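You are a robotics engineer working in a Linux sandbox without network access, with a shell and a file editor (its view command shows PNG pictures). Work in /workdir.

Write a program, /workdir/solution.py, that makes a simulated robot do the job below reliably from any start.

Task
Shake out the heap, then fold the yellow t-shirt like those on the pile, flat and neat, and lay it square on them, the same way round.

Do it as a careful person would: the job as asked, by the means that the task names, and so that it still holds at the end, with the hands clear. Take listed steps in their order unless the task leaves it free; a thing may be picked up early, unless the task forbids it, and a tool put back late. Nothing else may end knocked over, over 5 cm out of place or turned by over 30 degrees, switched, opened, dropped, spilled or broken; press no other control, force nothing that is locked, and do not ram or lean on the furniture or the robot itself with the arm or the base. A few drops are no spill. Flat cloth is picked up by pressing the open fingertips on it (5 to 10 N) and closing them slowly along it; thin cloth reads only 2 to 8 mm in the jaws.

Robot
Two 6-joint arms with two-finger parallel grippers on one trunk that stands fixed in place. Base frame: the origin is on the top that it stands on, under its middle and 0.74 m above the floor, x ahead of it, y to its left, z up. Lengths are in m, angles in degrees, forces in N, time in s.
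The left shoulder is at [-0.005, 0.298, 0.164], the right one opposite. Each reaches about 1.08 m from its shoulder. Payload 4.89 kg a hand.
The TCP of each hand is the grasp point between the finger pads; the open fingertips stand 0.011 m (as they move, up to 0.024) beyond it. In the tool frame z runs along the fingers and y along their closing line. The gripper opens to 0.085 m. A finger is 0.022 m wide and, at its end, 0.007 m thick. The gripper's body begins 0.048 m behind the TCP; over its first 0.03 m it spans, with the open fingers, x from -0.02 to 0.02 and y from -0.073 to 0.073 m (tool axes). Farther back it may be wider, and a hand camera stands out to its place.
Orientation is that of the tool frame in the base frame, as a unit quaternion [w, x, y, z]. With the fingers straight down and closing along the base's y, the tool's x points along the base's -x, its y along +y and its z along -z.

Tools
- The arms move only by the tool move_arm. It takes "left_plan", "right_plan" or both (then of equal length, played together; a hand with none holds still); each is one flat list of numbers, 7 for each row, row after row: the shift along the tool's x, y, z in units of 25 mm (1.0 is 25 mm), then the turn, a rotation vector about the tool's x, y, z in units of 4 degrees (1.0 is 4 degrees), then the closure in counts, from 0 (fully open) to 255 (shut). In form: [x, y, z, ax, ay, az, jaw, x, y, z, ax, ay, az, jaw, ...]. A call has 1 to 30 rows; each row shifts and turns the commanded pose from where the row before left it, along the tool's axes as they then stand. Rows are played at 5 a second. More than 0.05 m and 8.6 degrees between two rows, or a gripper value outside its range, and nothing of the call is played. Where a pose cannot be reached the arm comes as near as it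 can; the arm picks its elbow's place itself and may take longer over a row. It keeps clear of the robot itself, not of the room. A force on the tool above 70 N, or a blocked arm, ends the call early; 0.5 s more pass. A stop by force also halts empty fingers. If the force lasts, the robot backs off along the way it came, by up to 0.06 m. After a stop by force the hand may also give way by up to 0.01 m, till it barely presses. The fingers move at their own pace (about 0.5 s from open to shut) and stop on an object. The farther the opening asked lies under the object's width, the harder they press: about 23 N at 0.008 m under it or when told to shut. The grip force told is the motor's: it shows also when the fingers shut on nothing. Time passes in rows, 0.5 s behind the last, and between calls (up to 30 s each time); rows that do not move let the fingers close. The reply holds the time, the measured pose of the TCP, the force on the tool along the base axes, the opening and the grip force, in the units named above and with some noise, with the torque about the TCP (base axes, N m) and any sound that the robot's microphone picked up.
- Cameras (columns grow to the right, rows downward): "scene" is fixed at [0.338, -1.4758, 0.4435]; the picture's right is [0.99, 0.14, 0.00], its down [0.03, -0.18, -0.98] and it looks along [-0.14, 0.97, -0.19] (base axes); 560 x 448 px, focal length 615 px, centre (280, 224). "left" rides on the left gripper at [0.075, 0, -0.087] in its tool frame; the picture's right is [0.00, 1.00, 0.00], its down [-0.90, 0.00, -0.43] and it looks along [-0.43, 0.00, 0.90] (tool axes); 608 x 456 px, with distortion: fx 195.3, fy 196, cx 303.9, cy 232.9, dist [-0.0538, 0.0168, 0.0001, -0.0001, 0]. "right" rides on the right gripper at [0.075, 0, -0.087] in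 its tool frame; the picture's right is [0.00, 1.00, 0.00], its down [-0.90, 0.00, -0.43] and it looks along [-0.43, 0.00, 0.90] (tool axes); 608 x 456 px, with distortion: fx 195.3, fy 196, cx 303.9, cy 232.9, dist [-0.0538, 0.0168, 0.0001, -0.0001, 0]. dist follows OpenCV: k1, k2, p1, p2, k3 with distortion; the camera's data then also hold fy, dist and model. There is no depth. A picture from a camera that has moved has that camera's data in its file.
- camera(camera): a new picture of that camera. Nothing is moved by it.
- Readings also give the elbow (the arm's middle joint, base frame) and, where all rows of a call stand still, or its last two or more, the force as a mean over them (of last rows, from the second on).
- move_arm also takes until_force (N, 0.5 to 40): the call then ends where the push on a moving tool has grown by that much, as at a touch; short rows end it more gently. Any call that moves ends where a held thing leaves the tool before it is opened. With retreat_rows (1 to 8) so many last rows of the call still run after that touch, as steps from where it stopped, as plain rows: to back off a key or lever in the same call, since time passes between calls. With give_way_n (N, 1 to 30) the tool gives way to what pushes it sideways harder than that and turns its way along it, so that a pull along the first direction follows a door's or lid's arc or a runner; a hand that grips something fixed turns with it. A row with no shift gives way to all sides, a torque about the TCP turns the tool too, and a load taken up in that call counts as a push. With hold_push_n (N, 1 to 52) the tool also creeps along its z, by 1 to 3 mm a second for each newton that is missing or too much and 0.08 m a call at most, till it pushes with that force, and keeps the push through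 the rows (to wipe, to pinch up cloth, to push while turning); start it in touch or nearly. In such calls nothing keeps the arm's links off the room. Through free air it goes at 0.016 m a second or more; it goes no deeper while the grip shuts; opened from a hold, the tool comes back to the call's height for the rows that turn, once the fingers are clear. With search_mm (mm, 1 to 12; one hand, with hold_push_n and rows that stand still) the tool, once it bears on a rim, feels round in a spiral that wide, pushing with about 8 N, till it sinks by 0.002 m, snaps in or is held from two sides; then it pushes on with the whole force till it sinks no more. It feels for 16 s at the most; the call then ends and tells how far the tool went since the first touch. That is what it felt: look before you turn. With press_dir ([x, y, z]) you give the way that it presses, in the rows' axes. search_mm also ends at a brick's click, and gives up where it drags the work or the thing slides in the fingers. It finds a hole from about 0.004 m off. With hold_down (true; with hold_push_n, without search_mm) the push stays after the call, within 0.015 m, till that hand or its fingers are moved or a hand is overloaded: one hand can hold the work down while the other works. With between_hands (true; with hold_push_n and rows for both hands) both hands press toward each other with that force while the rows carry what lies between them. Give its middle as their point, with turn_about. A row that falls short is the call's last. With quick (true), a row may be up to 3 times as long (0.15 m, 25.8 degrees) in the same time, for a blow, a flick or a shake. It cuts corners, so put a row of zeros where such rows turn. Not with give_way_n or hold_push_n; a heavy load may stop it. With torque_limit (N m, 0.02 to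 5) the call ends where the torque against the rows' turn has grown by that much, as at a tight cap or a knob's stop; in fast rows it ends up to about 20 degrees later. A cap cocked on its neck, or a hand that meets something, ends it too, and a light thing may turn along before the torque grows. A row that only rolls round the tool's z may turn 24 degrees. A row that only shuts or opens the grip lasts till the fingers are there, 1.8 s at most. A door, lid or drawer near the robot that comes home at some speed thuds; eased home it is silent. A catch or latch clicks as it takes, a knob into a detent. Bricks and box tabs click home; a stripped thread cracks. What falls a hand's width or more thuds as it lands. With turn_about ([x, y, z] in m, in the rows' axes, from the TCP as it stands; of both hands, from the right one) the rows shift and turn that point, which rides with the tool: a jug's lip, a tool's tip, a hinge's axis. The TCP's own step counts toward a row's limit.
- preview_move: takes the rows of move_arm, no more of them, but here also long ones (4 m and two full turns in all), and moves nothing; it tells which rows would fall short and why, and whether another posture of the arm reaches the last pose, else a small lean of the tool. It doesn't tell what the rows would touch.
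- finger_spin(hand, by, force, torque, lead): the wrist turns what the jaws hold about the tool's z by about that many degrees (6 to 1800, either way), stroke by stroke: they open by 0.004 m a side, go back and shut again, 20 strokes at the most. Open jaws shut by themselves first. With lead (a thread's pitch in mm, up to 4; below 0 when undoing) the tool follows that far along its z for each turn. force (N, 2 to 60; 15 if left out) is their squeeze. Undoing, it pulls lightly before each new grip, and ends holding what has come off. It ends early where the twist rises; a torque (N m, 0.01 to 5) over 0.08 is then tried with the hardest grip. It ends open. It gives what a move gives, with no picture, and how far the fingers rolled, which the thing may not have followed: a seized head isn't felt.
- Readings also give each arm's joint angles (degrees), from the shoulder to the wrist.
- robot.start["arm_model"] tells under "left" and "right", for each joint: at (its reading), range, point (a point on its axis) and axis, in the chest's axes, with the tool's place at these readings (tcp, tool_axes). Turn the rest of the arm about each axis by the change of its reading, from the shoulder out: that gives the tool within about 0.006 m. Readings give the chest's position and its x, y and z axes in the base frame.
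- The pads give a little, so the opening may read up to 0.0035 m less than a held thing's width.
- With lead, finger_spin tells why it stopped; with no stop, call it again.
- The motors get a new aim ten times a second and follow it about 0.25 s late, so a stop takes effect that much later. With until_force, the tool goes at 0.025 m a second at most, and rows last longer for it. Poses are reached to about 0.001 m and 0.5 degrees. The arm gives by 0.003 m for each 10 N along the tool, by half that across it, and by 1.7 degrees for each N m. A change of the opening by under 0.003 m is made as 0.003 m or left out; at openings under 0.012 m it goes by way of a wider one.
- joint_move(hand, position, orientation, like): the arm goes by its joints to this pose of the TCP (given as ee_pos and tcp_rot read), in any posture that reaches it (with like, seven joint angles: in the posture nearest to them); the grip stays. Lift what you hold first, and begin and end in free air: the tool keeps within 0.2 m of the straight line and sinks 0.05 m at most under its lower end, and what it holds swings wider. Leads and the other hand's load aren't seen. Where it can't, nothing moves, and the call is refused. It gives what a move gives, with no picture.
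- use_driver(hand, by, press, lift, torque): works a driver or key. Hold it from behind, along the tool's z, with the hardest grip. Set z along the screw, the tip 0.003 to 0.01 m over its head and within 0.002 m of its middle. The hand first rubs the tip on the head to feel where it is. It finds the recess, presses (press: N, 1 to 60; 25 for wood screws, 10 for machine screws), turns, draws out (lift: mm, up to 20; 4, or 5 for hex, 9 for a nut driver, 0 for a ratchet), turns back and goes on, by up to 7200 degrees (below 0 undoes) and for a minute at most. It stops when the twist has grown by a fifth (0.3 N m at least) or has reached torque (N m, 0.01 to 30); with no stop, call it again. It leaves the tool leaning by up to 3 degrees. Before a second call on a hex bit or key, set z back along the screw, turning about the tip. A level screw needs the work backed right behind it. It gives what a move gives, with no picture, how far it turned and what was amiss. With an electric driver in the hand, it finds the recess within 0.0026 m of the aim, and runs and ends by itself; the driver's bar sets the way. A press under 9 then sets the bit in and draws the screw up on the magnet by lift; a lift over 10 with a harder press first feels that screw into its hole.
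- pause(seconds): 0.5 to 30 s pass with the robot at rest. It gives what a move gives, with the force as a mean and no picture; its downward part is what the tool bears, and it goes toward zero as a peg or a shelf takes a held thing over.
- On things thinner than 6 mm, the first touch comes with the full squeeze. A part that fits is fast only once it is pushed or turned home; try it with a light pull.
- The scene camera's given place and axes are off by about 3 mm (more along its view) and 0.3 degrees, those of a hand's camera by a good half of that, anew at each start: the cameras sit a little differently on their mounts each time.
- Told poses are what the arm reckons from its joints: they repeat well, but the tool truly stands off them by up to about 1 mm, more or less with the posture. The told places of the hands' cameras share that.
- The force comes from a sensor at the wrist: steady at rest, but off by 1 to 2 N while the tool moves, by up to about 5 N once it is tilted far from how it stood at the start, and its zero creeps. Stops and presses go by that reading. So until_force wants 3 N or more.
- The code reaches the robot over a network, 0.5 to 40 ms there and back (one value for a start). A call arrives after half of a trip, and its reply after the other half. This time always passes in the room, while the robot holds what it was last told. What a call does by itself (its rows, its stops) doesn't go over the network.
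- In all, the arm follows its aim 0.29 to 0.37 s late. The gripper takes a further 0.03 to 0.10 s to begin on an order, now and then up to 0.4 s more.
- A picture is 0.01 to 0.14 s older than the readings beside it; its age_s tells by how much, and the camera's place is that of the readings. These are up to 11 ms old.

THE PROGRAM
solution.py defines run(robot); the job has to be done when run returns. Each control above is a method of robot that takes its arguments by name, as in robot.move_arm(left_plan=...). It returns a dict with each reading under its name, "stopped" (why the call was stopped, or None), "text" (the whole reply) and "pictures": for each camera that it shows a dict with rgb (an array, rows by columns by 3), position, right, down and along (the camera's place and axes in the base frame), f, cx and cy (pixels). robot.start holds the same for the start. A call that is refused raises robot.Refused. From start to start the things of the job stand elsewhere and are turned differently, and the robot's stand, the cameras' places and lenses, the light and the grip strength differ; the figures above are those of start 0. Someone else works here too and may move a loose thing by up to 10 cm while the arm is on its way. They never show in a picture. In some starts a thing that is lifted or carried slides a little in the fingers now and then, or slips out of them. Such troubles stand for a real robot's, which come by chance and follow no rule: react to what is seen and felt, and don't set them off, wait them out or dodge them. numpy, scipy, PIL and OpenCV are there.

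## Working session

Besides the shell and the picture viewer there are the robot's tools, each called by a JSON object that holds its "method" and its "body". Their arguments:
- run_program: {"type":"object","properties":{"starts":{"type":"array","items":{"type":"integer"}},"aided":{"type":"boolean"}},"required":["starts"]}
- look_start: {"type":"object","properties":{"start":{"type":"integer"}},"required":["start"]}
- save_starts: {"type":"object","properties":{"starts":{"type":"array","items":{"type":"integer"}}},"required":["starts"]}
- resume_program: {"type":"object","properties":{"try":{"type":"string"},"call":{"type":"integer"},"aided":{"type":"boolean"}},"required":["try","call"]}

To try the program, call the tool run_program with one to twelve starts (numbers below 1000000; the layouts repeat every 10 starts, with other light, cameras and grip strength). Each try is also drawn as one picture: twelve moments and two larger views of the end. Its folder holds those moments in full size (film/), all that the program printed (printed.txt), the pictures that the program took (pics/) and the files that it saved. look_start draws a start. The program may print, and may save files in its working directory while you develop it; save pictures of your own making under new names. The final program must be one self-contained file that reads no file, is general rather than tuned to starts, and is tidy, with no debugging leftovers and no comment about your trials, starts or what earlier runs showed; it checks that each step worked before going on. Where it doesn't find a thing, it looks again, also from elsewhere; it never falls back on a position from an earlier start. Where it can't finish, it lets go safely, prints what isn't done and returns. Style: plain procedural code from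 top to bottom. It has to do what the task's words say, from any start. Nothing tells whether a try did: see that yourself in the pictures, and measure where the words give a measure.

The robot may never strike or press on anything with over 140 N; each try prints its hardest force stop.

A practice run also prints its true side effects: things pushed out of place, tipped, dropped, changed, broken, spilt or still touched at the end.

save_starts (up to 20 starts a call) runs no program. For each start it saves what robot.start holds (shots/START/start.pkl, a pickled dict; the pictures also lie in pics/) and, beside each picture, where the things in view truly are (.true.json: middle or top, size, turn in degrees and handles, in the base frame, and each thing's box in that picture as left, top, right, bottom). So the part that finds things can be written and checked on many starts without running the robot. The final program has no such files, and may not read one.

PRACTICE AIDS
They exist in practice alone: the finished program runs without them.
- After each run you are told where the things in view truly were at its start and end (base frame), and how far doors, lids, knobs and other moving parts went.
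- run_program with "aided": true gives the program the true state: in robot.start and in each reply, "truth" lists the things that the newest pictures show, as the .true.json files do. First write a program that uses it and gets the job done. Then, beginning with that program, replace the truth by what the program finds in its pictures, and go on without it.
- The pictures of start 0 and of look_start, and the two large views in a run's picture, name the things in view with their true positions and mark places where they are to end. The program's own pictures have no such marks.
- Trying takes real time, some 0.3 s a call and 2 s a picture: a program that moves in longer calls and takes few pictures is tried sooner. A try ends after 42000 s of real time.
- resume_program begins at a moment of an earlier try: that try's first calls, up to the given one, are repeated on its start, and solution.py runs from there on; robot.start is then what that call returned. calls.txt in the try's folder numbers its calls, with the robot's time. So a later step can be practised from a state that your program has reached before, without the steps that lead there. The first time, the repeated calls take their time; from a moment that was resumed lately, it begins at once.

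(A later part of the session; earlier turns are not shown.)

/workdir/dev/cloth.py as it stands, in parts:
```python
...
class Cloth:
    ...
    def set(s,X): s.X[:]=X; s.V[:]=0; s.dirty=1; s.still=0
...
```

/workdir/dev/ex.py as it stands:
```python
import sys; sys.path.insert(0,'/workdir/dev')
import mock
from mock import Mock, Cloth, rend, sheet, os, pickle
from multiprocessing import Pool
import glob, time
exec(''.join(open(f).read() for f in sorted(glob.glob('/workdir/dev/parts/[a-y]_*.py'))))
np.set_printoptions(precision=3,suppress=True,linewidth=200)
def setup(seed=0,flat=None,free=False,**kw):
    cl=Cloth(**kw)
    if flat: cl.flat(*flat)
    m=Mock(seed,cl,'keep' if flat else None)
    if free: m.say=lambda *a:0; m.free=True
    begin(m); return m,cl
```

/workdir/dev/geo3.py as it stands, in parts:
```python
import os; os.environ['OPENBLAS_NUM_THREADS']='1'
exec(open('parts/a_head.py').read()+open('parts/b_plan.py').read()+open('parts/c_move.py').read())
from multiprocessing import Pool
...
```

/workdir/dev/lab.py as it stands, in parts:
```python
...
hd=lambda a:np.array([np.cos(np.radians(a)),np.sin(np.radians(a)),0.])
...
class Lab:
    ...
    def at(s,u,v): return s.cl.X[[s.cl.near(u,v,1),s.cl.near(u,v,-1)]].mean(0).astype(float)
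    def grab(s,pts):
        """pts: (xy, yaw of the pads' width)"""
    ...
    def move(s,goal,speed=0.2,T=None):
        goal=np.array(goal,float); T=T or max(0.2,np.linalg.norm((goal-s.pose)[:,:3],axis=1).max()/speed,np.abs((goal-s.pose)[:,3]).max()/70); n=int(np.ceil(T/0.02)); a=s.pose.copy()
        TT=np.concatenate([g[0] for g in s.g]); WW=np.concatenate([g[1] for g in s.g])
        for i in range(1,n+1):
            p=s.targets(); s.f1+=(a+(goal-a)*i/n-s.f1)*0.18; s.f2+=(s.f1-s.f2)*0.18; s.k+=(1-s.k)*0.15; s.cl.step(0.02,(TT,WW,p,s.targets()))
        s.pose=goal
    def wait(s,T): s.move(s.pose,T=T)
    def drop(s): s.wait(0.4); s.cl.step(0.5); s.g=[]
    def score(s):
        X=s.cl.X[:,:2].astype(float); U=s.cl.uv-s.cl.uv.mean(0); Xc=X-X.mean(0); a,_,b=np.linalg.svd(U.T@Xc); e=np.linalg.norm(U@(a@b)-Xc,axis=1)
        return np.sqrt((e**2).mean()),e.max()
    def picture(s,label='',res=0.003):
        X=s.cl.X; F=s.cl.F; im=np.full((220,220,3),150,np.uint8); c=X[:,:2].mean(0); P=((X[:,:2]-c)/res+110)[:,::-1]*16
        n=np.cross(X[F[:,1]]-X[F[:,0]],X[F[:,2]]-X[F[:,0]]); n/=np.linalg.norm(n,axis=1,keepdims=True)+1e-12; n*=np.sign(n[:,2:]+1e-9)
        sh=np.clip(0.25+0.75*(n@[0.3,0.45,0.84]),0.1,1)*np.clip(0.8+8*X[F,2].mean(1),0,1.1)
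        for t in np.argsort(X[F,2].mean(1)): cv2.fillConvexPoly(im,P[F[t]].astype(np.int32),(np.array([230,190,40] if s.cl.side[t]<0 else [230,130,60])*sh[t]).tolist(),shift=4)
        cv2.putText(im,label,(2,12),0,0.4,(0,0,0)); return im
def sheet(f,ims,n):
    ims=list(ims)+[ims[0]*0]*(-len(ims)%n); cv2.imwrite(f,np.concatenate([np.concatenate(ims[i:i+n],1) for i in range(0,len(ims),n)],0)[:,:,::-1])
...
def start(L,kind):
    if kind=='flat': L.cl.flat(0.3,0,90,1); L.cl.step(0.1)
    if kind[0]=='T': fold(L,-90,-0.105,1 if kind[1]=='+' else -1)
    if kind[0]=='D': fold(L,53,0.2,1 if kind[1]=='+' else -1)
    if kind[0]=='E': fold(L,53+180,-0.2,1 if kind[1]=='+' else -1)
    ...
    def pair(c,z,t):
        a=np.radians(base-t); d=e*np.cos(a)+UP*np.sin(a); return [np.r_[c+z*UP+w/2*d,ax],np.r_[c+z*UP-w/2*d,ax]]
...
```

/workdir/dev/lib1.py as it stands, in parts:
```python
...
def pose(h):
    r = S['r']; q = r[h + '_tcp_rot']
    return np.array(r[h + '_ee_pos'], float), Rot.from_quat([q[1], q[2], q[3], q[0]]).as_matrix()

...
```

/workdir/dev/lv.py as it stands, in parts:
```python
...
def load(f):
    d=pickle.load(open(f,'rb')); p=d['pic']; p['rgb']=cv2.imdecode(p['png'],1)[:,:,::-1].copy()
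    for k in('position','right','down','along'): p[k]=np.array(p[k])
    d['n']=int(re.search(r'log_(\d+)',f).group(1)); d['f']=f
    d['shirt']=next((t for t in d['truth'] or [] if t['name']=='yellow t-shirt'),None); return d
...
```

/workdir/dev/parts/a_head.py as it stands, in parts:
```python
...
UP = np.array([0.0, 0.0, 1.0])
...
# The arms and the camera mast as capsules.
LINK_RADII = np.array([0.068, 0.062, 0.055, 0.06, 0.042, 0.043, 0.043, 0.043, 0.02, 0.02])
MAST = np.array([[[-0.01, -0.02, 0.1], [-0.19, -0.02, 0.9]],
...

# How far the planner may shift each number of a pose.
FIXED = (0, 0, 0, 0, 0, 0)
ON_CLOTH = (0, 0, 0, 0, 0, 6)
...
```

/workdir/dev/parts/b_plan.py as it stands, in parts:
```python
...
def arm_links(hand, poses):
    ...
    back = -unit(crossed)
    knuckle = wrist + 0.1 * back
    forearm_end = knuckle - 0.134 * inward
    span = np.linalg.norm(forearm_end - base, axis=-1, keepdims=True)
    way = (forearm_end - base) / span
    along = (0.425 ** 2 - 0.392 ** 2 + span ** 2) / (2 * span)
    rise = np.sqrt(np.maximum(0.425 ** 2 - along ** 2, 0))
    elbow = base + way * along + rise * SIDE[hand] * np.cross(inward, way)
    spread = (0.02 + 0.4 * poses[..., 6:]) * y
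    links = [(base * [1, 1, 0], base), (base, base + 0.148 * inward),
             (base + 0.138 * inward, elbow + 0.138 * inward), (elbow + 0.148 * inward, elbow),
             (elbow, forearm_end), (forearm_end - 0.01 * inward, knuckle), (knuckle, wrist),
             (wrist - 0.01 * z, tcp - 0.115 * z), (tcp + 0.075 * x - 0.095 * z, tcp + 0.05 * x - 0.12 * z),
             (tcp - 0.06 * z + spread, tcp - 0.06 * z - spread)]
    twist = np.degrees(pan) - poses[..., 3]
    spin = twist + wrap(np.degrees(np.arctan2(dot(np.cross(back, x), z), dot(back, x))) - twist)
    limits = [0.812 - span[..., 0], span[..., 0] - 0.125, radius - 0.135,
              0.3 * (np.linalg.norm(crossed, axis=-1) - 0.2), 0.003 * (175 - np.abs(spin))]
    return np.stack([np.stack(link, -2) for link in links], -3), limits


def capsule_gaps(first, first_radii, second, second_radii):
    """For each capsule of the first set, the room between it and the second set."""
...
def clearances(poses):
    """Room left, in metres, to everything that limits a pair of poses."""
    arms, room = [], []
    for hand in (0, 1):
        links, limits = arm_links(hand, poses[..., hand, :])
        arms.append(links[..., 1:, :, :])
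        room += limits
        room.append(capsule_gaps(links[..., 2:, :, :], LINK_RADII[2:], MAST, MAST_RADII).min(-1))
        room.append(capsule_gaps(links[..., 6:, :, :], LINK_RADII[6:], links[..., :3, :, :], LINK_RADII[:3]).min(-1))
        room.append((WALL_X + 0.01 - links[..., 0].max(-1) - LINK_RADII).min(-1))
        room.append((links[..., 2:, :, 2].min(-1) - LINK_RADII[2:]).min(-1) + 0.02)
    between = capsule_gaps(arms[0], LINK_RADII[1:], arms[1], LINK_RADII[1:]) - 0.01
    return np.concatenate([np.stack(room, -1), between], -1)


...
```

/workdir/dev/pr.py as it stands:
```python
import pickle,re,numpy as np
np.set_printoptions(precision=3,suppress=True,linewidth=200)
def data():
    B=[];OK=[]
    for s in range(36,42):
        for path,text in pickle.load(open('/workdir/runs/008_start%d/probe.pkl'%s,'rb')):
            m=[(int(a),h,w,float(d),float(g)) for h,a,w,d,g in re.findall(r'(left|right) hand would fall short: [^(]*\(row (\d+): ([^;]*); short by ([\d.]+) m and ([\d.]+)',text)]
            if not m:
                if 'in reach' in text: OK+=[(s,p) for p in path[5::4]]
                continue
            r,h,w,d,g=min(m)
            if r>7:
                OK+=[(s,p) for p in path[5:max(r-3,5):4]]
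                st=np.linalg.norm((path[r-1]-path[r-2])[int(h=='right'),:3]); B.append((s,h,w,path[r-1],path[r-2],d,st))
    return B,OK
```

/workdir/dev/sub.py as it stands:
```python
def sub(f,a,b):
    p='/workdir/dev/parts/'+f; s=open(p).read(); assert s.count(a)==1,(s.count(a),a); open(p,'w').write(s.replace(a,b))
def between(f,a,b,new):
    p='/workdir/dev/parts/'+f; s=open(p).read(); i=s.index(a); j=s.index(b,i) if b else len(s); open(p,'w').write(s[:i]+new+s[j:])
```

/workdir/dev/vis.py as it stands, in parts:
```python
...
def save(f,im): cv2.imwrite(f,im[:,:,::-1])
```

```bash
cd /workdir/dev; cat > /tmp/ed.py <<'EOF'
from sub import *
between('a_head.py','LINK_RADII =','\n# How far the planner','''LINK_RADII = np.array([0.081, 0.09, 0.054, 0.078, 0.04, 0.057, 0.036, 0.038, 0.016, 0.018, 0.009])
MAST = np.array([[[0.005, 0.0, 0.1], [-0.187, 0.007, 0.9]],
                 [[0.0, 0.003, 0.0], [0.0, 0.003, 0.018]],
                 [[-0.03, 0.0, 0.08], [0.0, 0.0, 0.08]]])
MAST_RADII = np.array([0.019, 0.063, 0.038])
''')
between('b_plan.py','    spread = (0.02','    twist = np','''    spread, tips = (0.035 + 0.4 * poses[..., 6:]) * y, (0.002 + 0.5 * poses[..., 6:]) * y
    links = [(base * [1, 1, 0], base + 0.019 * UP), (base + 0.012 * inward, base + 0.14 * inward),
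             (base + 0.139 * inward, elbow + 0.139 * inward), (elbow + 0.179 * inward, elbow + 0.023 * inward),
             (elbow, forearm_end), (forearm_end, forearm_end + 0.109 * inward), (knuckle + 0.031 * back, wrist),
             (wrist - 0.029 * z, tcp - 0.119 * z), (tcp + 0.079 * x - 0.1 * z, tcp + 0.06 * x - 0.11 * z),
             (tcp - 0.064 * z + spread, tcp - 0.064 * z - spread), (tcp + 0.012 * z + tips, tcp + 0.012 * z - tips)]
''')
sub('b_plan.py','span[..., 0] - 0.125','span[..., 0] - 0.15')
sub('b_plan.py','''links[..., 6:, :, :], LINK_RADII[6:], links[..., :3''','''links[..., 5:, :, :], LINK_RADII[5:], links[..., :3''')
sub('b_plan.py','''(links[..., 2:, :, 2].min(-1) - LINK_RADII[2:]).min(-1) + 0.02''','''(links[..., 2:-1, :, 2].min(-1) - LINK_RADII[2:-1]).min(-1) + 0.02''')
sub('b_plan.py','''        arms.append(links[..., 1:, :, :])''','''        arms.append(links)''')
sub('b_plan.py','''capsule_gaps(arms[0], LINK_RADII[1:], arms[1], LINK_RADII[1:]) - 0.01''','''capsule_gaps(arms[0], LINK_RADII, arms[1], LINK_RADII) - 0.005''')
EOF
cp -r parts /tmp/parts_007; python - < /tmp/ed.py
cat > p3.py <<'EOF'
from ex import *
from pr import *
B,OK=data()
def edge(b):
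    s,h,w,p,q,d,st=b; return q+(p-q)*np.clip(1-d/max(st,1e-4),-0.5,0.7)
import collections
names=['far','near','rad','wr','spin','mast','own','wall','table']; names=['L'+n for n in names]+['R'+n for n in names]+['b%d'%i for i in range(11)]
for kind in set(b[2] for b in B):
    P=np.array([edge(b) for b in B if b[2]==kind]); c=clearances(P); print(kind,len(P),np.percentile(c.min(-1),[1,5,25,50,75,95,99,100]))
    bad=c.min(-1)>0.02; print('   over 2cm',bad.sum(),collections.Counter(names[i] for i in c.argmin(-1)[bad]))
    if 'body' in kind: print(P[bad][:12].reshape(-1,14))
PO=np.array([p for s,p in OK]); c=clearances(PO); m=c.min(-1); print(len(PO),(m<0).mean(),(m<-0.02).mean(),collections.Counter(names[i] for i in c.argmin(-1)[m<-0.02]))
EOF
python p3.py
```

```text
the arm would meet the other arm 1241 [-0.025 -0.017 -0.009 -0.005  0.002  0.014  0.019  0.033]
   over 2cm 8 Counter({'b1': 2, 'b7': 2, 'b2': 1, 'b9': 1, 'b10': 1, 'b6': 1})
the arm can't take that pose from this posture 83 [-0.014 -0.01  -0.003 -0.002 -0.001  0.001  0.002  0.002]
   over 2cm 0 Counter()
the arm would meet the robot's body 2628 [-0.023 -0.01  -0.004 -0.002  0.001  0.006  0.018  0.05 ]
   over 2cm 16 Counter({'Rmast': 5, 'b0': 4, 'Rown': 2, 'b10': 1, 'Lown': 1, 'Lmast': 1, 'Lspin': 1, 'Lwr': 1})
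[[   0.17     0.84     0.349   29.907    0.03     0.111    0.04    -0.007    0.319    0.064   80.074   37.791  -32.049    0.02 ]
 [   0.17     0.84     0.349   29.907    0.03     0.111    0.04     0.118    0.26     0.256   67.601  -52.159  -57.231    0.02 ]
 [   0.171    0.838    0.351   30.128   -0.111    0.03     0.04     0.12     0.32     0.053   98.762   -2.946  -26.998    0.02 ]
 [   0.171    0.838    0.351   30.128   -0.111    0.03     0.04     0.084    0.295    0.064   70.793  -43.483  -32.359    0.02 ]
 [   0.171    0.838    0.351   30.128   -0.111    0.03     0.04     0.126    0.323    0.051    9.721   49.782  -12.362    0.02 ]
 [   0.171    0.838    0.351   30.128   -0.111    0.03     0.04     0.051    0.302    0.051   46.056    2.061  -21.046    0.02 ]
 [   0.023   -0.309    0.063  -62.716   11.504  -22.663    0.02     0.169   -0.84     0.351  -30.128   -0.162   -0.281    0.04 ]
 [   0.297    0.202    0.119  -33.861   53.151  -55.543    0.02     0.42    -0.54     0.28    24.958   -0.199    0.161    0.04 ]
 [   0.063    0.078    0.138  -80.732   53.597  -10.405    0.02     0.42    -0.54     0.28    24.958   -0.199    0.161    0.04 ]
 [   0.166    0.275    0.278 -126.717   -6.682  -52.865    0.02     0.42    -0.54     0.28    24.958   -0.199    0.161    0.04 ]
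 [   0.341    0.304    0.278   -5.357   50.505  -55.709    0.02     0.42    -0.54     0.28    24.958   -0.199    0.161    0.04 ]
 [   0.419    0.54     0.281  -24.958   -0.249    0.062    0.04     0.141   -0.34     0.016  140.51    33.639  -39.531    0.02 ]]
joint 6 at its end (1 is at the shoulder) 92 [-0.013 -0.01  -0.005 -0.004 -0.002 -0.001  0.001  0.002]
   over 2cm 0 Counter()
joint 3 at its end (1 is at the shoulder) 35 [-0.055 -0.04  -0.008 -0.006 -0.005 -0.004 -0.003 -0.003]
   over 2cm 0 Counter()
22921 0.12002094149469919 0.04816543780812355 Counter({'b7': 204, 'Rmast': 159, 'Rown': 135, 'Lown': 98, 'b2': 79, 'Lmast': 75, 'b9': 63, 'b6': 49, 'b5': 45, 'b1': 44, 'Lwall': 36, 'Rwall': 28, 'b3': 21, 'Lrad': 16, 'b10': 14, 'b8': 13, 'b0': 8, 'Lspin': 6, 'Rnear': 4, 'b4': 3, 'Rtable': 2, 'Ltable': 1, 'Rrad': 1})
```

```bash
cd /workdir/runs; grep -h -n "meet\|short" 007_start*/printed.txt | cut -c1-330 | awk '{k=$0; sub(/^[0-9]+: *[0-9.]+ +[0-9]+ #[0-9]+/,"",k); if(!(substr(k,1,60) in s)){s[substr(k,1,60)]=1; print}}' | head -50; cat /workdir/dev/t5.py /workdir/dev/stage.py /workdir/dev/smoke.py
```

```text
10:  10.5    41 #5       take/travel 10 | l [0.0804, -0.2802, 0.153] F [0.1, 0.4, 0.2] 0.0603 | r [0.1572, -0.8379, 0.3726] F [0.3, 0.4, -0.1] 0.0400 left hand out of reach, approached as far as the arm can: row 10 (row 10: the arm would meet the other arm; short by 0.006 m and 2.0 degrees)
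12:  12.8    58 #9       take/pinch 1 | l [0.0764, -0.2808, 0.0523] F [-0.5, 0.0, 0.1] 0.0603 left hand out of reach, approached as far as the arm can: row 1 (row 1: the arm would meet the robot's body; short by 0.038 m and 0.0 degrees)
13:  13.7    71 #11      take/pinch 3 | l [0.0761, -0.2807, 0.0512] F [-0.2, 0.1, 0.1] 0.0603 left hand out of reach, approached as far as the arm can: row 1 (row 1: the arm would meet the robot's body; short by 0.0 m and 0.0 degrees)
24:  29.3   146 #21      take/travel 10 | l [0.0792, -0.2801, 0.1552] F [-0.3, 0.5, 0.4] 0.0603 | r [0.1563, -0.8386, 0.3727] F [0.2, 0.3, 0.2] 0.0400 left hand out of reach, approached as far as the arm can: row 10 (row 10: the arm would meet the other arm; short by 0.007 m and 3.0 degrees)
26:  32.4   161 #25      take/pinch 1 | l [0.0747, -0.2812, 0.0525] F [-0.2, 0.3, 0.2] 0.0603 left hand out of reach, approached as far as the arm can: row 1 (row 1: the arm would meet the robot's body; short by 0.038 m and 1.0 degrees)
27:  33.3   166 #27      take/pinch 3 | l [0.0747, -0.2812, 0.0526] F [-0.1, 0.2, 0.2] 0.0603 left hand out of reach, approached as far as the arm can: row 1 (row 1: the arm would meet the robot's body; short by 0.0 m and 0.0 degrees)
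39:  51.1   259 #41      take/pinch 1 | l [0.0793, -0.2843, 0.0506] F [-0.4, 0.5, 0.0] 0.0603 left hand out of reach, approached as far as the arm can: row 1 (row 1: the arm would meet the robot's body; short by 0.035 m and 0.0 degrees)
40:  51.9   263 #43      take/pinch 3 | l [0.0794, -0.2842, 0.0507] F [-0.5, 0.4, 0.1] 0.0603 left hand out of reach, approached as far as the arm can: row 1 (row 1: the arm would meet the robot's body; short by 0.0 m and 0.0 degrees)
51:  66.2   339 #53      take/travel 10 | l [0.0798, -0.2821, 0.1506] F [0.1, 0.8, 0.2] 0.0603 | r [0.1557, -0.838, 0.3723] F [0.4, -0.1, -0.2] 0.0400 left hand out of reach, approached as far as the arm can: row 10 (row 10: the arm would meet the other arm; short by 0.004 m and 1.0 degrees)
53:  68.5   357 #57      take/pinch 1 | l [0.0772, -0.2817, 0.0514] F [0.0, 0.4, 0.0] 0.0603 left hand out of reach, approached as far as the arm can: row 1 (row 1: the arm would meet the robot's body; short by 0.036 m and 0.0 degrees)
54:  69.3   363 #59      take/pinch 3 | l [0.0773, -0.2817, 0.0515] F [-0.1, 0.4, 0.3] 0.0603 left hand out of reach, approached as far as the arm can: row 1 (row 1: the arm would meet the robot's body; short by 0.0 m and 0.0 degrees)
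65:  83.7   437 #69      take/travel 10 | l [0.0784, -0.2799, 0.1518] F [0.0, 0.7, 0.1] 0.0603 | r [0.1553, -0.8379, 0.3725] F [0.5, 0.4, 0.0] 0.0400 left hand out of reach, approached as far as the arm can: row 10 (row 10: the arm would meet the other arm; short by 0.004 m and 1.0 degrees)
67:  86.0   447 #73      take/pinch 1 | l [0.0775, -0.2819, 0.0528] F [-0.1, 0.4, 0.1] 0.0603 left hand out of reach, approached as far as the arm can: row 1 (row 1: the arm would meet the robot's body; short by 0.037 m and 0.0 degrees)
68:  86.9   467 #75      take/pinch 3 | l [0.0773, -0.2818, 0.051] F [-0.4, 0.4, -0.2] 0.0603 left hand out of reach, approached as far as the arm can: row 1 (row 1: the arm would meet the robot's body; short by 0.0 m and 0.0 degrees)
79: 102.8   539 #85      take/travel 10 | l [0.0789, -0.2794, 0.1534] F [-0.1, 0.2, 0.2] 0.0599 | r [0.1562, -0.8385, 0.3726] F [0.7, 0.0, 0.7] 0.0400 left hand out of reach, approached as far as the arm can: row 10 (row 10: the arm would meet the other arm; short by 0.006 m and 2.0 degrees)
81: 106.0   555 #89      take/pinch 1 | l [0.0755, -0.2806, 0.0524] F [0.0, 0.4, 0.4] 0.0599 left hand out of reach, approached as far as the arm can: row 1 (row 1: the arm would meet the robot's body; short by 0.038 m and 0.0 degrees)
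82: 106.9   559 #91      take/pinch 3 | l [0.0755, -0.2806, 0.0525] F [-0.3, 0.3, 0.4] 0.0599 left hand out of reach, approached as far as the arm can: row 1 (row 1: the arm would meet the robot's body; short by 0.0 m and 0.0 degrees)
93: 122.0   624 #101     take/travel 10 | l [0.0777, -0.2795, 0.1509] F [0.0, 0.4, 0.2] 0.0599 | r [0.1565, -0.8383, 0.3728] F [0.4, 0.1, 0.1] 0.0400 left hand out of reach, approached as far as the arm can: row 10 (row 10: the arm would meet the other arm; short by 0.004 m and 1.0 degrees)
95: 125.2   637 #105     take/pinch 1 | l [0.075, -0.2823, 0.0527] F [0.2, 0.5, 0.2] 0.0599 left hand out of reach, approached as far as the arm can: row 1 (row 1: the arm would meet the robot's body; short by 0.037 m and 0.0 degrees)
96: 126.0   648 #107     take/pinch 3 | l [0.0751, -0.2824, 0.0515] F [-0.1, 0.2, 0.0] 0.0599 left hand out of reach, approached as far as the arm can: row 1 (row 1: the arm would meet the robot's body; short by 0.0 m and 0.0 degrees)
107: 141.2   740 #117     take/travel 10 | l [0.0783, -0.2792, 0.1532] F [-0.1, 0.4, -0.1] 0.0603 | r [0.1568, -0.838, 0.3723] F [0.8, 0.3, -0.9] 0.0400 left hand out of reach, approached as far as the arm can: row 10 (row 10: the arm would meet the other arm; short by 0.006 m and 2.0 degrees)
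109: 144.4   760 #121     take/pinch 1 | l [0.0752, -0.2816, 0.0529] F [0.3, 0.1, 0.4] 0.0603 left hand out of reach, approached as far as the arm can: row 1 (row 1: the arm would meet the robot's body; short by 0.038 m and 1.0 degrees)
110: 145.3   774 #123     take/pinch 3 | l [0.0752, -0.2819, 0.0519] F [0.2, 0.5, 0.2] 0.0603 left hand out of reach, approached as far as the arm can: row 1 (row 1: the arm would meet the robot's body; short by 0.0 m and 0.0 degrees)
122: 163.4   886 #137     take/pinch 1 | l [0.0822, -0.2836, 0.0499] F [-0.5, 0.5, 0.5] 0.0603 left hand out of reach, approached as far as the arm can: row 1 (row 1: the arm would meet the robot's body; short by 0.035 m and 0.0 degrees)
123: 164.3   891 #139     take/pinch 3 | l [0.0821, -0.2836, 0.05] F [-0.5, 0.3, 0.8] 0.0603 left hand out of reach, approached as far as the arm can: row 1 (row 1: the arm would meet the robot's body; short by 0.0 m and 0.0 degrees)
134: 178.2   980 #149     take/travel 10 | l [0.0777, -0.2791, 0.1525] F [0.2, 0.0, 0.2] 0.0599 | r [0.1565, -0.8388, 0.3723] F [0.4, 0.3, 0.8] 0.0400 left hand out of reach, approached as far as the arm can: row 10 (row 10: the arm would meet the other arm; short by 0.005 m and 2.0 degrees)
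136: 180.6   993 #153     take/pinch 1 | l [0.075, -0.2806, 0.0526] F [0.0, 0.4, 0.3] 0.0599 left hand out of reach, approached as far as the arm can: row 1 (row 1: the arm would meet the robot's body; short by 0.038 m and 0.0 degrees)
137: 181.4  1003 #155     take/pinch 3 | l [0.075, -0.2805, 0.0517] F [0.3, 0.2, 0.7] 0.0599 left hand out of reach, approached as far as the arm can: row 1 (row 1: the arm would meet the robot's body; short by 0.0 m and 0.0 degrees)
149: 198.1  1090 #169     take/pinch 1 | l [0.077, -0.2813, 0.0518] F [0.1, 0.5, 0.6] 0.0599 left hand out of reach, approached as far as the arm can: row 1 (row 1: the arm would meet the robot's body; short by 0.037 m and 0.0 degrees)
150: 199.0  1103 #171     take/pinch 3 | l [0.0771, -0.2814, 0.0508] F [0.2, 0.4, 0.3] 0.0599 left hand out of reach, approached as far as the arm can: row 1 (row 1: the arm would meet the robot's body; short by 0.0 m and 0.0 degrees)
162: 216.9  1233 #185     take/pinch 1 | l [0.0803, -0.2818, 0.0506] F [0.0, 0.3, 0.5] 0.0599 left hand out of reach, approached as far as the arm can: row 1 (row 1: the arm would meet the robot's body; short by 0.035 m and 0.0 degrees)
163: 217.8  1238 #187     take/pinch 3 | l [0.0804, -0.2818, 0.0507] F [-0.1, 0.4, 0.3] 0.0599 left hand out of reach, approached as far as the arm can: row 1 (row 1: the arm would meet the robot's body; short by 0.0 m and 0.0 degrees)
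175: 234.2  1344 #201     take/pinch 1 | l [0.0804, -0.2846, 0.0507] F [-0.3, 0.2, 0.2] 0.0599 left hand out of reach, approached as far as the arm can: row 1 (row 1: the arm would meet the robot's body; short by 0.036 m and 0.0 degrees)
176: 235.1  1357 #203     take/pinch 3 | l [0.0804, -0.2843, 0.0496] F [0.0, 0.3, 0.3] 0.0599 left hand out of reach, approached as far as the arm can: row 1 (row 1: the arm would meet the robot's body; short by 0.0 m and 0.0 degrees)
188: 253.6  1457 #217     take/pinch 1 | l [0.0793, -0.2829, 0.0515] F [0.3, 0.4, 0.4] 0.0603 left hand out of reach, approached as far as the arm can: row 1 (row 1: the arm would meet the robot's body; short by 0.036 m and 0.0 degrees)
189: 254.4  1469 #219     take/pinch 3 | l [0.0794, -0.2829, 0.0505] F [-0.2, 0.3, 0.4] 0.0603 left hand out of reach, approached as far as the arm can: row 1 (row 1: the arm would meet the robot's body; short by 0.0 m and 0.0 degrees)
131: 306.9  8230 #303     draw_onto_pile 21 | l [0.1667, 0.8462, 0.3724] F [-0.1, 0.7, 0.2] 0.0403 | r [0.0704, 0.1671, 0.0896] F [-1.7, 0.2, -1.0] 0.0081 right hand out of reach, approached as far as the arm can: row 20 (row 20: the arm would meet the robot's body; short by 0.017 m and 2.0 degrees)
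133: 310.9  8286 #310     look/travel 13 | l [0.1732, 0.7979, 0.3607] F [0.3, 0.4, -0.1] 0.0853 | r [0.0556, 0.1613, 0.1753] F [-2.5, 0.1, -1.2] 0.0400 right hand out of reach, approached as far as the arm can: row 1 (row 1: the arm would meet the robot's body; short by 0.045 m and 10.0 degrees)
12:  14.1    67 #9       take/pinch 1 | l [0.078, -0.2849, 0.0503] F [0.1, -0.4, 0.7] 0.0605 left hand out of reach, approached as far as the arm can: row 1 (row 1: the arm would meet the robot's body; short by 0.034 m and 0.0 degrees)
13:  14.9    78 #11      take/pinch 3 | l [0.0782, -0.285, 0.0492] F [0.5, -0.4, 0.3] 0.0605 left hand out of reach, approached as far as the arm can: row 1 (row 1: the arm would meet the robot's body; short by 0.0 m and 0.0 degrees)
25:  32.6   162 #25      take/pinch 1 | l [0.0755, -0.2843, 0.0529] F [0.1, -0.3, -0.1] 0.0600 left hand out of reach, approached as far as the arm can: row 1 (row 1: the arm would meet the robot's body; short by 0.037 m and 0.0 degrees)
26:  33.5   167 #27      take/pinch 3 | l [0.0745, -0.2847, 0.0519] F [0.4, -0.4, -0.1] 0.0600 left hand out of reach, approached as far as the arm can: row 1 (row 1: the arm would meet the robot's body; short by 0.0 m and 0.0 degrees)
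38:  51.5   265 #41      take/pinch 1 | l [0.0747, -0.284, 0.0517] F [0.0, -0.5, -0.2] 0.0600 left hand out of reach, approached as far as the arm can: row 1 (row 1: the arm would meet the robot's body; short by 0.036 m and 0.0 degrees)
39:  52.4   269 #43      take/pinch 3 | l [0.0747, -0.284, 0.0517] F [0.2, -0.3, 0.1] 0.0600 left hand out of reach, approached as far as the arm can: row 1 (row 1: the arm would meet the robot's body; short by 0.0 m and 0.0 degrees)
51:  70.6   348 #57      take/pinch 1 | l [0.0761, -0.2847, 0.0513] F [0.0, -0.6, 0.3] 0.0600 left hand out of reach, approached as far as the arm can: row 1 (row 1: the arm would meet the robot's body; short by 0.036 m and 0.0 degrees)
52:  71.4   359 #59      take/pinch 3 | l [0.0761, -0.2847, 0.0504] F [0.2, -0.6, 0.3] 0.0600 left hand out of reach, approached as far as the arm can: row 1 (row 1: the arm would meet the robot's body; short by 0.0 m and 0.0 degrees)
64:  87.6   452 #73      take/pinch 1 | l [0.0782, -0.2854, 0.0496] F [0.0, -0.2, 0.4] 0.0605 left hand out of reach, approached as far as the arm can: row 1 (row 1: the arm would meet the robot's body; short by 0.034 m and 0.0 degrees)
65:  88.4   457 #75      take/pinch 3 | l [0.0782, -0.2854, 0.0497] F [0.1, -0.2, 0.7] 0.0605 left hand out of reach, approached as far as the arm can: row 1 (row 1: the arm would meet the robot's body; short by 0.0 m and 0.0 degrees)
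77: 104.9   547 #89      take/pinch 1 | l [0.0712, -0.2809, 0.0484] F [0.0, -0.2, 0.3] 0.0600 left hand out of reach, approached as far as the arm can: row 1 (row 1: the arm would meet the robot's body; short by 0.034 m and 0.0 degrees)
78: 105.8   552 #91      take/pinch 3 | l [0.0712, -0.281, 0.0485] F [0.0, -0.2, 0.2] 0.0600 left hand out of reach, approached as far as the arm can: row 1 (row 1: the arm would meet the robot's body; short by 0.0 m and 0.0 degrees)
from ex import *
import vis,ex,time
draw_pattern(); ims=[]
for f in sorted(glob.glob('../runs/00[345]*/snap_001*'))+sorted(glob.glob('../runs/003*/snap_00[2-5]*')):
    pic=vis.load(f); v=top_view(pic,0.004); P=[p for p in patches(v) if p['centre'][1]<0]
    if not P: continue
    P=P[0]
    state.update(holding=[False,False],poses=np.zeros((2,7)),side_lays=0,pile=dict(centre=np.array([0.12,0.19]),heading=0,length=0.21,width=0.18))
    got=[]
    def take(shirt,options,freedom,thick=False):
        t=time.time(); o,keys=choose(options,freedom); got.append((o,keys,time.time()-t,thick)); raise KeyError
    ex.take=take; t=time.time()
    try: next_spreading_step(P)
    except KeyError: pass
    o,keys,dt,thick=got[0]; h=list(o)[0]; print(f,pic['position'],P['whole'],P['area'],h,keys[0,h],thick,'%.1f %.1f'%(dt,time.time()-t))
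    im=vis.topview(pic,-0.05,0.35,-0.42,0.0,z=0.01,res=0.001,grid=False)[:400,:420].copy(); px=lambda p:(int((p[1]+0.42)/0.001),int((p[0]+0.05)/0.001))
    for i,e in enumerate(far_ends(P,P['centre'])): cv2.putText(im,str(i),px(e),0,0.5,(255,255,255))
    for s in(1,-1): cv2.circle(im,px(keys[0,h,:2]+s*0.03*heading(keys[0,h,3]+90)),5,(255,0,255),-1)
    cv2.putText(im,f[8:28],(3,14),0,0.5,(255,0,0)); ims.append(im)
sheet('/tmp/a.png',ims,4)
"""stage.py: runs from a synthetic diagonal lay on"""
from full import *
def diag(a):
    seed,up,mirror=a; IMS.clear(); STATES.clear(); state.clear(); out=io.StringIO(); t=time.time()
    with contextlib.redirect_stdout(out):
        kw=params(seed); cl=Cloth(**kw); cl.flat(0.42,-0.1,90+(37 if mirror else -37)+(180 if mirror else 0),up); m=Mock(seed,cl,'keep'); print('CASE',a,kw,np.round(m.pile,3))
        try:
            begin(m); draw_pattern(); find_pile(); sh=find_shirt((0.42,-0.1)); T=m.truth()['own_corners']; C=np.array(T)[:,:2]
            r=C[np.argmin(C[:,1])]; l=C[np.argmax(C[:,1])]; p,inw=end_grip(sh,r)
            take(sh,[{1:[pose_at(p,0,nearest_way(inw,90),gap=0.06)]}],[ON_CLOTH]); G['spread_between_ends'](sh,l)
            G['run'](m) if False else rest(m)
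        except Exception: traceback.print_exc(file=out)
        print('  end t=%.0f awake %.0f cpu %.0f'%(m.t,m.awake,time.time()-t))
    pickle.dump((list(IMS),list(STATES),m.pile,kw),open('/tmp/stage_%d.pkl'%seed,'wb')); print(out.getvalue(),flush=True); return list(IMS)
def rest(m):
    for i in range(4):
        shirt=find_shirt((0.41,-0.11)); pose=next_spreading_step(shirt)
        if pose is not None: break
    else: return
    shirt=fold(shirt,pose); packet=neat_packet(shirt); find_pile(); G["draw_onto_pile"](shirt,packet); p,b=packet_on_pile(packet); print(b,overhang(b),state["pile"]); G["shift_on_pile"](p,b); p,b=packet_on_pile(packet); print(b,overhang(b))
def no(*a): raise Exception('shake_out')
if __name__=='__main__':
    G['shake_out']=no
    R=Pool(2).map(diag,[(int(s),1 if int(s)%2 else -1,int(s)//2%2) for s in sys.argv[1:]],1); n=8
    sheet('/tmp/a.png',sum([r+[r[0]*0]*(-len(r)%n) for r in R if r],[]),n,0.4)
"""smoke.py seed...: the built solution.py on the offline cloth"""
import mock,sys,os,io,contextlib,traceback,time,numpy as np
from multiprocessing import Pool
def one(seed):
    d='/tmp/smoke/start%d'%seed; os.system('rm -rf %s; mkdir -p %s'%(d,d)); os.chdir(d); g={}; exec(open('/workdir/solution.py').read(),g); t=time.time()
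    m=mock.Mock(seed,mock.Cloth(h=0.016,dt=0.001,B=4e-6),slip=float(os.environ.get('SLIP',0))); g['PATIENCE']=int(os.environ.get('PATIENCE',300))
    with open('printed.txt','w') as out, contextlib.redirect_stdout(out):
        try: g['run'](m)
        except Exception: traceback.print_exc(file=out)
        print('t=%.0f awake %.0f cpu %.0f'%(m.t,m.awake,time.time()-t))
if __name__=='__main__': Pool(2).map(one,[int(a) for a in sys.argv[1:]],1)
```

```bash
cd /workdir/dev; cat >> lab.py <<'EOF'
def hem_lay(L,turn=0,shake=0.07,drag=0.0,speed=0.2,at=(0.135,0.393),slack=0.0,top=0.47,low=0.0):
    A,B=L.at(at[0],at[1]),L.at(-at[0],at[1]); w=2*at[0]-slack; ax=np.degrees(np.arctan2(*(A-B)[1::-1])); L.grab([(A,ax),(B,ax)]); e=hd(ax); f=hd(ax-90+180*turn)
    c=((A+B)/2*0.5+L.cl.X.mean(0)*0.5)*[1,1,0]; pair=lambda p:[np.r_[p+w/2*e,ax],np.r_[p-w/2*e,ax]]
    L.move(L.pose+[0,0,0.1,0],0.35); L.move(pair(c+top*UP),0.35); t=L.pose.copy(); L.wait(0.2)
    for _ in range(2): L.move(t-[0,0,shake,0],T=0.2); L.move(t,T=0.2)
    L.wait(0.5); q=np.array([L.at(*p) for p in((0,0.02),(0.24,0.11),(-0.24,0.11))])-L.pose[:,:3].mean(0); hang=np.c_[q@e,q@f,q[:,2]]
    for behind,z in [(0.38,0.38),(0.3,0.3),(0.19,0.2),(0.068,0.088),(0,0.008)]: L.move(pair(c+(0.38-behind+drag*(1-z/0.38))*f+z*UP),speed)
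    L.drop(); return hang
EOF
cat > l2.py <<'EOF'
from lab import *
def one(a):
    B,kind,turn,kw=a; L=Lab(B=B); start(L,kind)
    L.cl.X[:,0]-=1.5; L.cl.dirty=1; hang=hem_lay(L,turn=turn,**kw); r,m=L.score(); print(a,hang.ravel(),'rms %.1f max %.0f'%(r*1000,m*1000),flush=True); return L.picture('%g %s %d %.0f'%(B,kind,turn,r*1000))
if __name__=='__main__':
    t=time.time(); sheet('/tmp/a.png',Pool(2).map(one,[(B,k,t,dict(drag=0.05)) for B in(3e-6,8e-6,2e-5) for k,t in(('flat',0),('flat',1),('T+',0),('T+',1),('T-',0),('T-',1))],1),6); print(time.time()-t)
EOF
python l2.py
```

```text
(3e-06, 'flat', 1, {'drag': 0.05}) [-0.003 -0.006 -0.373  0.137  0.04  -0.327 -0.134  0.044 -0.324] rms 9.1 max 83
(3e-06, 'flat', 0, {'drag': 0.05}) [-0.003  0.006 -0.373  0.137 -0.04  -0.327 -0.134 -0.044 -0.324] rms 2.0 max 5
(3e-06, 'T+', 0, {'drag': 0.05}) [-0.004 -0.007 -0.373  0.176  0.03  -0.319 -0.179  0.031 -0.319] rms 3.3 max 27
(3e-06, 'T+', 1, {'drag': 0.05}) [-0.004  0.007 -0.373  0.176 -0.03  -0.319 -0.179 -0.031 -0.319] rms 3.6 max 29
(3e-06, 'T-', 0, {'drag': 0.05}) [-0.003 -0.008 -0.373  0.164  0.043 -0.318 -0.159  0.044 -0.321] rms 5.7 max 37
(3e-06, 'T-', 1, {'drag': 0.05}) [-0.003  0.008 -0.373  0.164 -0.043 -0.318 -0.159 -0.044 -0.321] rms 2.4 max 21
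(8e-06, 'flat', 1, {'drag': 0.05}) [-0.004 -0.01  -0.372  0.151  0.044 -0.325 -0.15   0.044 -0.325] rms 4.7 max 46
(8e-06, 'flat', 0, {'drag': 0.05}) [-0.004  0.01  -0.372  0.151 -0.044 -0.325 -0.15  -0.044 -0.325] rms 1.9 max 4
(8e-06, 'T+', 1, {'drag': 0.05}) [-0.004  0.01  -0.373  0.186  0.039 -0.32  -0.181  0.044 -0.317] rms 2.7 max 23
(8e-06, 'T+', 0, {'drag': 0.05}) [-0.004 -0.01  -0.373  0.186 -0.039 -0.32  -0.181 -0.044 -0.317] rms 2.8 max 21
(8e-06, 'T-', 0, {'drag': 0.05}) [-0.004 -0.007 -0.372  0.173  0.039 -0.314 -0.179  0.03  -0.316] rms 7.2 max 73
(8e-06, 'T-', 1, {'drag': 0.05}) [-0.004  0.007 -0.372  0.173 -0.039 -0.314 -0.179 -0.03  -0.316] rms 5.0 max 60
(2e-05, 'flat', 0, {'drag': 0.05}) [-0.004  0.004 -0.372  0.175 -0.047 -0.321 -0.176 -0.046 -0.321] rms 2.2 max 6
(2e-05, 'flat', 1, {'drag': 0.05}) [-0.004 -0.004 -0.372  0.175  0.047 -0.321 -0.176  0.046 -0.321] rms 2.1 max 5
(2e-05, 'T+', 0, {'drag': 0.05}) [-0.005 -0.004 -0.373  0.216 -0.021 -0.303 -0.18   0.029 -0.315] rms 2.5 max 18
(2e-05, 'T+', 1, {'drag': 0.05}) [-0.005  0.004 -0.373  0.216  0.021 -0.303 -0.18  -0.029 -0.315] rms 10.1 max 75
(2e-05, 'T-', 0, {'drag': 0.05}) [-0.003 -0.003 -0.372  0.195  0.034 -0.309 -0.203  0.023 -0.309] rms 2.6 max 20
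(2e-05, 'T-', 1, {'drag': 0.05}) [-0.003  0.003 -0.372  0.195 -0.034 -0.309 -0.203 -0.023 -0.309] rms 6.7 max 78
72.58152389526367
```

View /tmp/a.png

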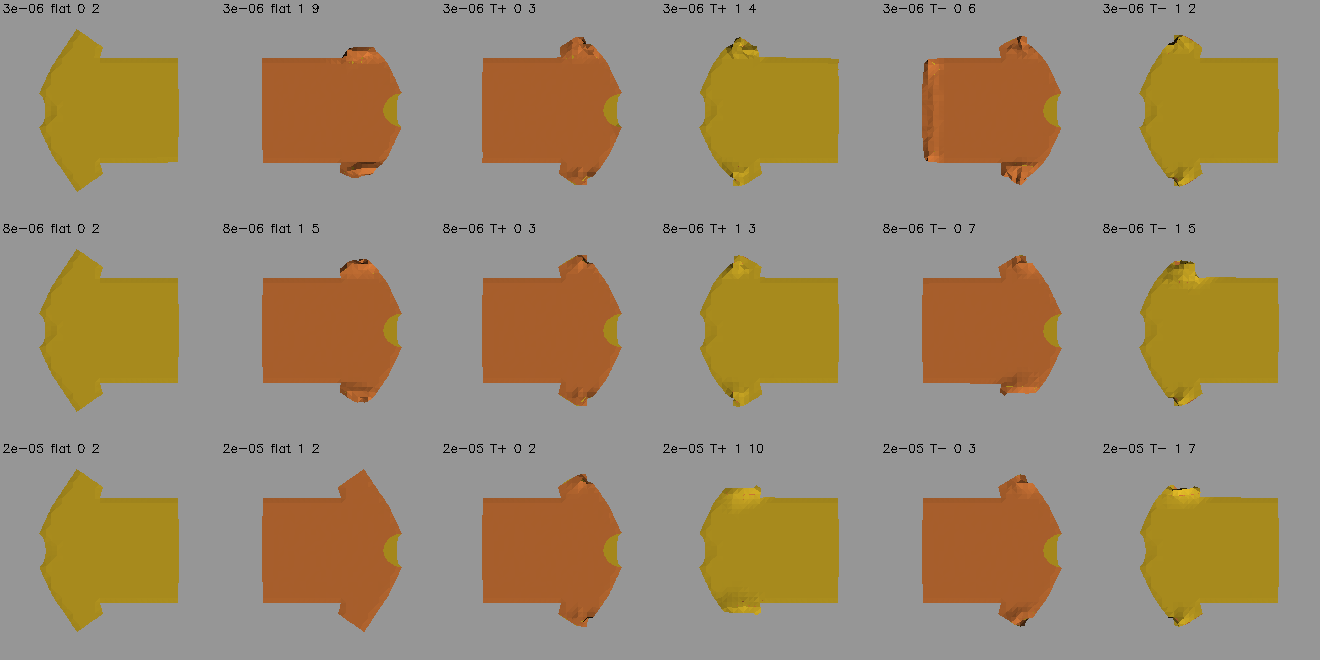

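```bash
cd /workdir/dev; sed -n 1,60p cloth.py | cut -c1-220; grep -n "def " cloth.py
```

```text
"""Offline XPBD t-shirt."""
import numpy as np, cv2
from scipy.spatial import Delaunay
from jit import Jit, aligned
HALF=dict(neck=(0.052,0.0),sh=(0.135,0.038),st=(0.243,0.11),sb=(0.19,0.187),ap=(0.158,0.178),hem=(0.157,0.415))
def seg(a,b,h):
    a,b=np.array(a),np.array(b); n=max(1,int(round(np.linalg.norm(b-a)/h))); return [a+(b-a)*i/n for i in range(n)]
def inside(poly,P):
    c=(np.array(poly)*1000).astype(np.float32); return np.array([cv2.pointPolygonTest(c,(float(p[0]*1000),float(p[1]*1000)),True)/1000 for p in P])
def mesh(h,T=HALF):
    m=lambda p:(-p[0],p[1]); V=[];F=[];side=[];idx={};bd=set()
    nx=int(round(2*T['hem'][0]/h)); hx=2*T['hem'][0]/nx; ny=int(round((T['hem'][1]-T['ap'][1])/h)); hy=(T['hem'][1]-T['ap'][1])/ny
    for sd,depth in((1,0.055),(-1,0.018)):
        ks=['neck','sh','st','sb','ap','hem']; ring=[T[k] for k in ks]+[m(T[k]) for k in ks[::-1]]; B=[];sew=[]
        for i in range(11):
            s=seg(ring[i],ring[i+1],h); op=i in(2,5,8); B+=s; sew+=[True]+[not op]*(len(s)-1)
        t=np.linspace(0,np.pi,200); arc=np.c_[-T['neck'][0]*np.cos(t),depth*np.sin(t)**1.2]; L=np.r_[0,np.cumsum(np.linalg.norm(np.diff(arc,axis=0),axis=1))]
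        n=int(round(L[-1]/h)); B+=[arc[np.searchsorted(L,L[-1]*i/n)] for i in range(n)]; sew+=[True]+[False]*(n-1)
        G=np.array([(-T['hem'][0]+i*hx,T['hem'][1]-j*hy) for i in range(-12,nx+13) for j in range(60)]); G=G[inside(B,G)>0.5*h]
        P=np.r_[np.array(B),G]; jit=np.random.RandomState(sd+5).randn(*P.shape)*1e-6
        tri=Delaunay(P+jit).simplices; tri=tri[inside(B,P[tri].mean(1))>0.001]
        a=np.cross(np.c_[P[tri[:,1]]-P[tri[:,0]],np.zeros(len(tri))],np.c_[P[tri[:,2]]-P[tri[:,0]],np.zeros(len(tri))])[:,2]
        tri=np.where((a*sd<0)[:,None],tri[:,::-1],tri); ids=[]
        for i,p in enumerate(P):
            s=i<len(B) and sew[i]; key=(i,) if s else (sd,i)
            if key not in idx: idx[key]=len(V); V.append((p[0],p[1],0 if s else sd))
            ids.append(idx[key])
        ids=np.array(ids); F+=list(ids[tri]); side+=[sd]*len(tri)
        for i in range(len(B)): bd.add(tuple(sorted((ids[i],ids[(i+1)%len(B)]))))
    return np.array(V),np.array(F),np.array(side),bd
SRC='''
def zero():
    g_broads=0
    g_narrows=0
    g_since=0
    g_np=0
    g_age=0
    g_shift=0.0
    g_worst=0.0

def broad():
    vm=0.0
    for i in range(N):
        vm+=V[i]
    vm=vm/N
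    for i in range(N):
        XB[i]=X[i]
        DV[i]=(V[i]-vm)*HOR
    g_age=0
    for i in range(HS):
        HEAD[i]=-1
    g_nee=0
    for e in range(NE):
        a=EA[e]
        b=EB[e]
        p=X[a]
        q=X[b]
        dv=(DV[a]+DV[b])*0.5
        lo=min(p,q)+min(dv,0.0)
        hi=max(p,q)+max(dv,0.0)
6:def seg(a,b,h):
8:def inside(poly,P):
10:def mesh(h,T=HALF):
32:def zero():
41:def broad():
142:def narrow():
221:def contacts(frac:float,mu:float):
246:def ground():
270:def pins(f:float):
283:def frame(steps:int,npin:int,force:int):
377:def crossings():
410:    def __init__(s,h=0.016,dt=0.0005,D=0.002,B=1.2e-5,mut=0.5,muc=0.4,mup=0.45,kwarp=600.,kbias=25.,damp=0.8,drag=1.5,T=HALF,reps=2,kcomp=6.):
417:        def f4(n,a=None):
421:        def f1(a): x=aligned((len(a),),np.float32); x[:]=a; return x
422:        def i1(a): x=aligned((len(a),),np.int32); x[:]=a; return x
449:    def set(s,X): s.X[:]=X; s.V[:]=0; s.dirty=1; s.still=0
450:    def flat(s,x,y,yaw=0,up=1):
453:    def pile(s,x,y,yaw,size=(0.21,0.172,0.042)):
455:    def step(s,T,pins=None):
462:    def cast(s,o,d):
468:    def crossings(s): s.j('crossings'); return int(s.e['STAT'][5])
469:    def near(s,u,v,sd=1): return int(np.argmin(np.hypot(s.uv[:,0]-u,s.uv[:,1]-v)+(s.sd==-sd)))
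```

```bash
cd /workdir/dev; python - <<'EOF'
s=open('lab.py').read()
i=s.index('def hem_lay'); s=s[:i]+'''def hem_lay(L,turn=0,shake=0.07,drag=0.0,speed=0.2,at=(0.135,0.393),slack=0.0,top=0.47,pre=0.0,pts=None,length=0.38,noise=0):
    P=np.array(pts or [(at[0],at[1]),(-at[0],at[1])]); A,B=[L.at(*p) for p in P]; w=np.linalg.norm(P[0]-P[1])-slack; ax=np.degrees(np.arctan2(*(A-B)[1::-1])); L.grab([(A,ax),(B,ax)]); e=hd(ax); f=hd(ax-90)
    if f@((A+B)/2-L.cl.X.mean(0))<0: f=-f
    f=f*(1-2*turn)  # turn 0: back the way it came, turn 1: over
    c=((A+B)/2*0.5+L.cl.X.mean(0)*0.5)*[1,1,0]; pair=lambda p:[np.r_[p+w/2*e,ax],np.r_[p-w/2*e,ax]]
    L.move(L.pose+[0,0,0.1,0],0.35); L.move(pair(c+top*UP),0.35); t=L.pose.copy(); L.wait(0.2)
    for _ in range(2): L.move(t-[0,0,shake,0],T=0.2); L.move(t,T=0.2)
    L.wait(0.5)
    if pre:
        L.move(pair(c+length*UP),speed); L.move(pair(c-pre*f+(length-pre)*UP),speed); L.wait(0.2); L.move(pair(c+(length+0.03)*UP),speed); L.wait(0.3)
    q=np.array([L.at(*p) for p in((0,0.02),(0.24,0.11),(-0.24,0.11))])-L.pose[:,:3].mean(0); hang=np.c_[q@e,q@f,q[:,2]]
    for behind,z in [(1,1),(0.79,0.79),(0.5,0.526),(0.18,0.23),(0,0.021)]: L.move(pair(c+(length*(1-behind)+drag*(1-z))*f+z*length*UP),speed)
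    L.drop(); return hang
def errors(L):
    X=L.cl.X[:,:2].astype(float); uv=L.cl.uv; body=np.abs(uv[:,0])<0.16; U=uv-uv[body].mean(0); Xc=X-X[body].mean(0); a,_,b=np.linalg.svd(U[body].T@Xc[body]); e=np.linalg.norm(U@(a@b)-Xc,axis=1)*1000
    return np.array([e[body&(uv[:,1]<0.2)].max(),e[body&(uv[:,1]>0.2)].max(),e[uv[:,0]>0.16].max(),e[uv[:,0]<-0.16].max()]).round().astype(int)
def recentre(L):
    X=L.cl.X.copy(); X[:,:2]+=[-1.5,0]-X[:,:2].mean(0); L.cl.set(X)
def made(B,kind):
    f='/tmp/lab_%g_%s.npy'%(B,kind); L=Lab(B=B)
    if not os.path.exists(f):
        start(L,'flat'); recentre(L)
        if kind[0]=='T': hem_lay(L,int(kind[1]),pts=[(0.222,0.112),(-0.222,0.112)],length=0.3,top=0.43,slack=0.004)
        if kind[0]=='D':
            hem_lay(L,int(kind[1]),pts=[(-0.222,0.118),(0.142,0.4)],length=0.3,top=0.43,slack=0.004)
        np.save(f,L.cl.X)
    L.cl.set(np.load(f)); recentre(L); return L
'''
s=s.replace("f=hd(ax-90+180*turn)\n    def pair","f=hd(ax-90); f=f*np.sign(f@(mid-L.cl.X.mean(0)))*(1-2*turn)\n    def pair")
open('lab.py','w').write(s)
EOF
cat > l3.py <<'EOF'
from lab import *
OPS=dict(s=side_lay,h=hem_lay)
def one(a):
    B,kind,seq=a; L=made(B,kind); ims=[]; out=[]
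    for op,kw in seq:
        try: OPS[op](L,**kw)
        except KeyError: out.append('missed'); break
        out.append(errors(L)); recentre(L)
    print(B,kind,seq,*out,flush=True); return L.picture('%g %s %s'%(B,kind,errors(L)))
def go(jobs,n):
    t=time.time(); sheet('/tmp/a.png',Pool(2).map(one,jobs,1),n); print(time.time()-t)
BS=(4e-6,8e-6,1.5e-5)
if __name__=='__main__': go([(B,k,[]) for B in BS for k in('flat','T0','T1','D0','D1')],5)
EOF
python l3.py
```

```text
4e-06 flat []
4e-06 T1 []
4e-06 T0 []
4e-06 D0 []
8e-06 flat []
4e-06 D1 []
8e-06 T0 []
8e-06 T1 []
8e-06 D0 []
1.5e-05 flat []
8e-06 D1 []
1.5e-05 T0 []
1.5e-05 T1 []
1.5e-05 D0 []
1.5e-05 D1 []
44.04995918273926
```

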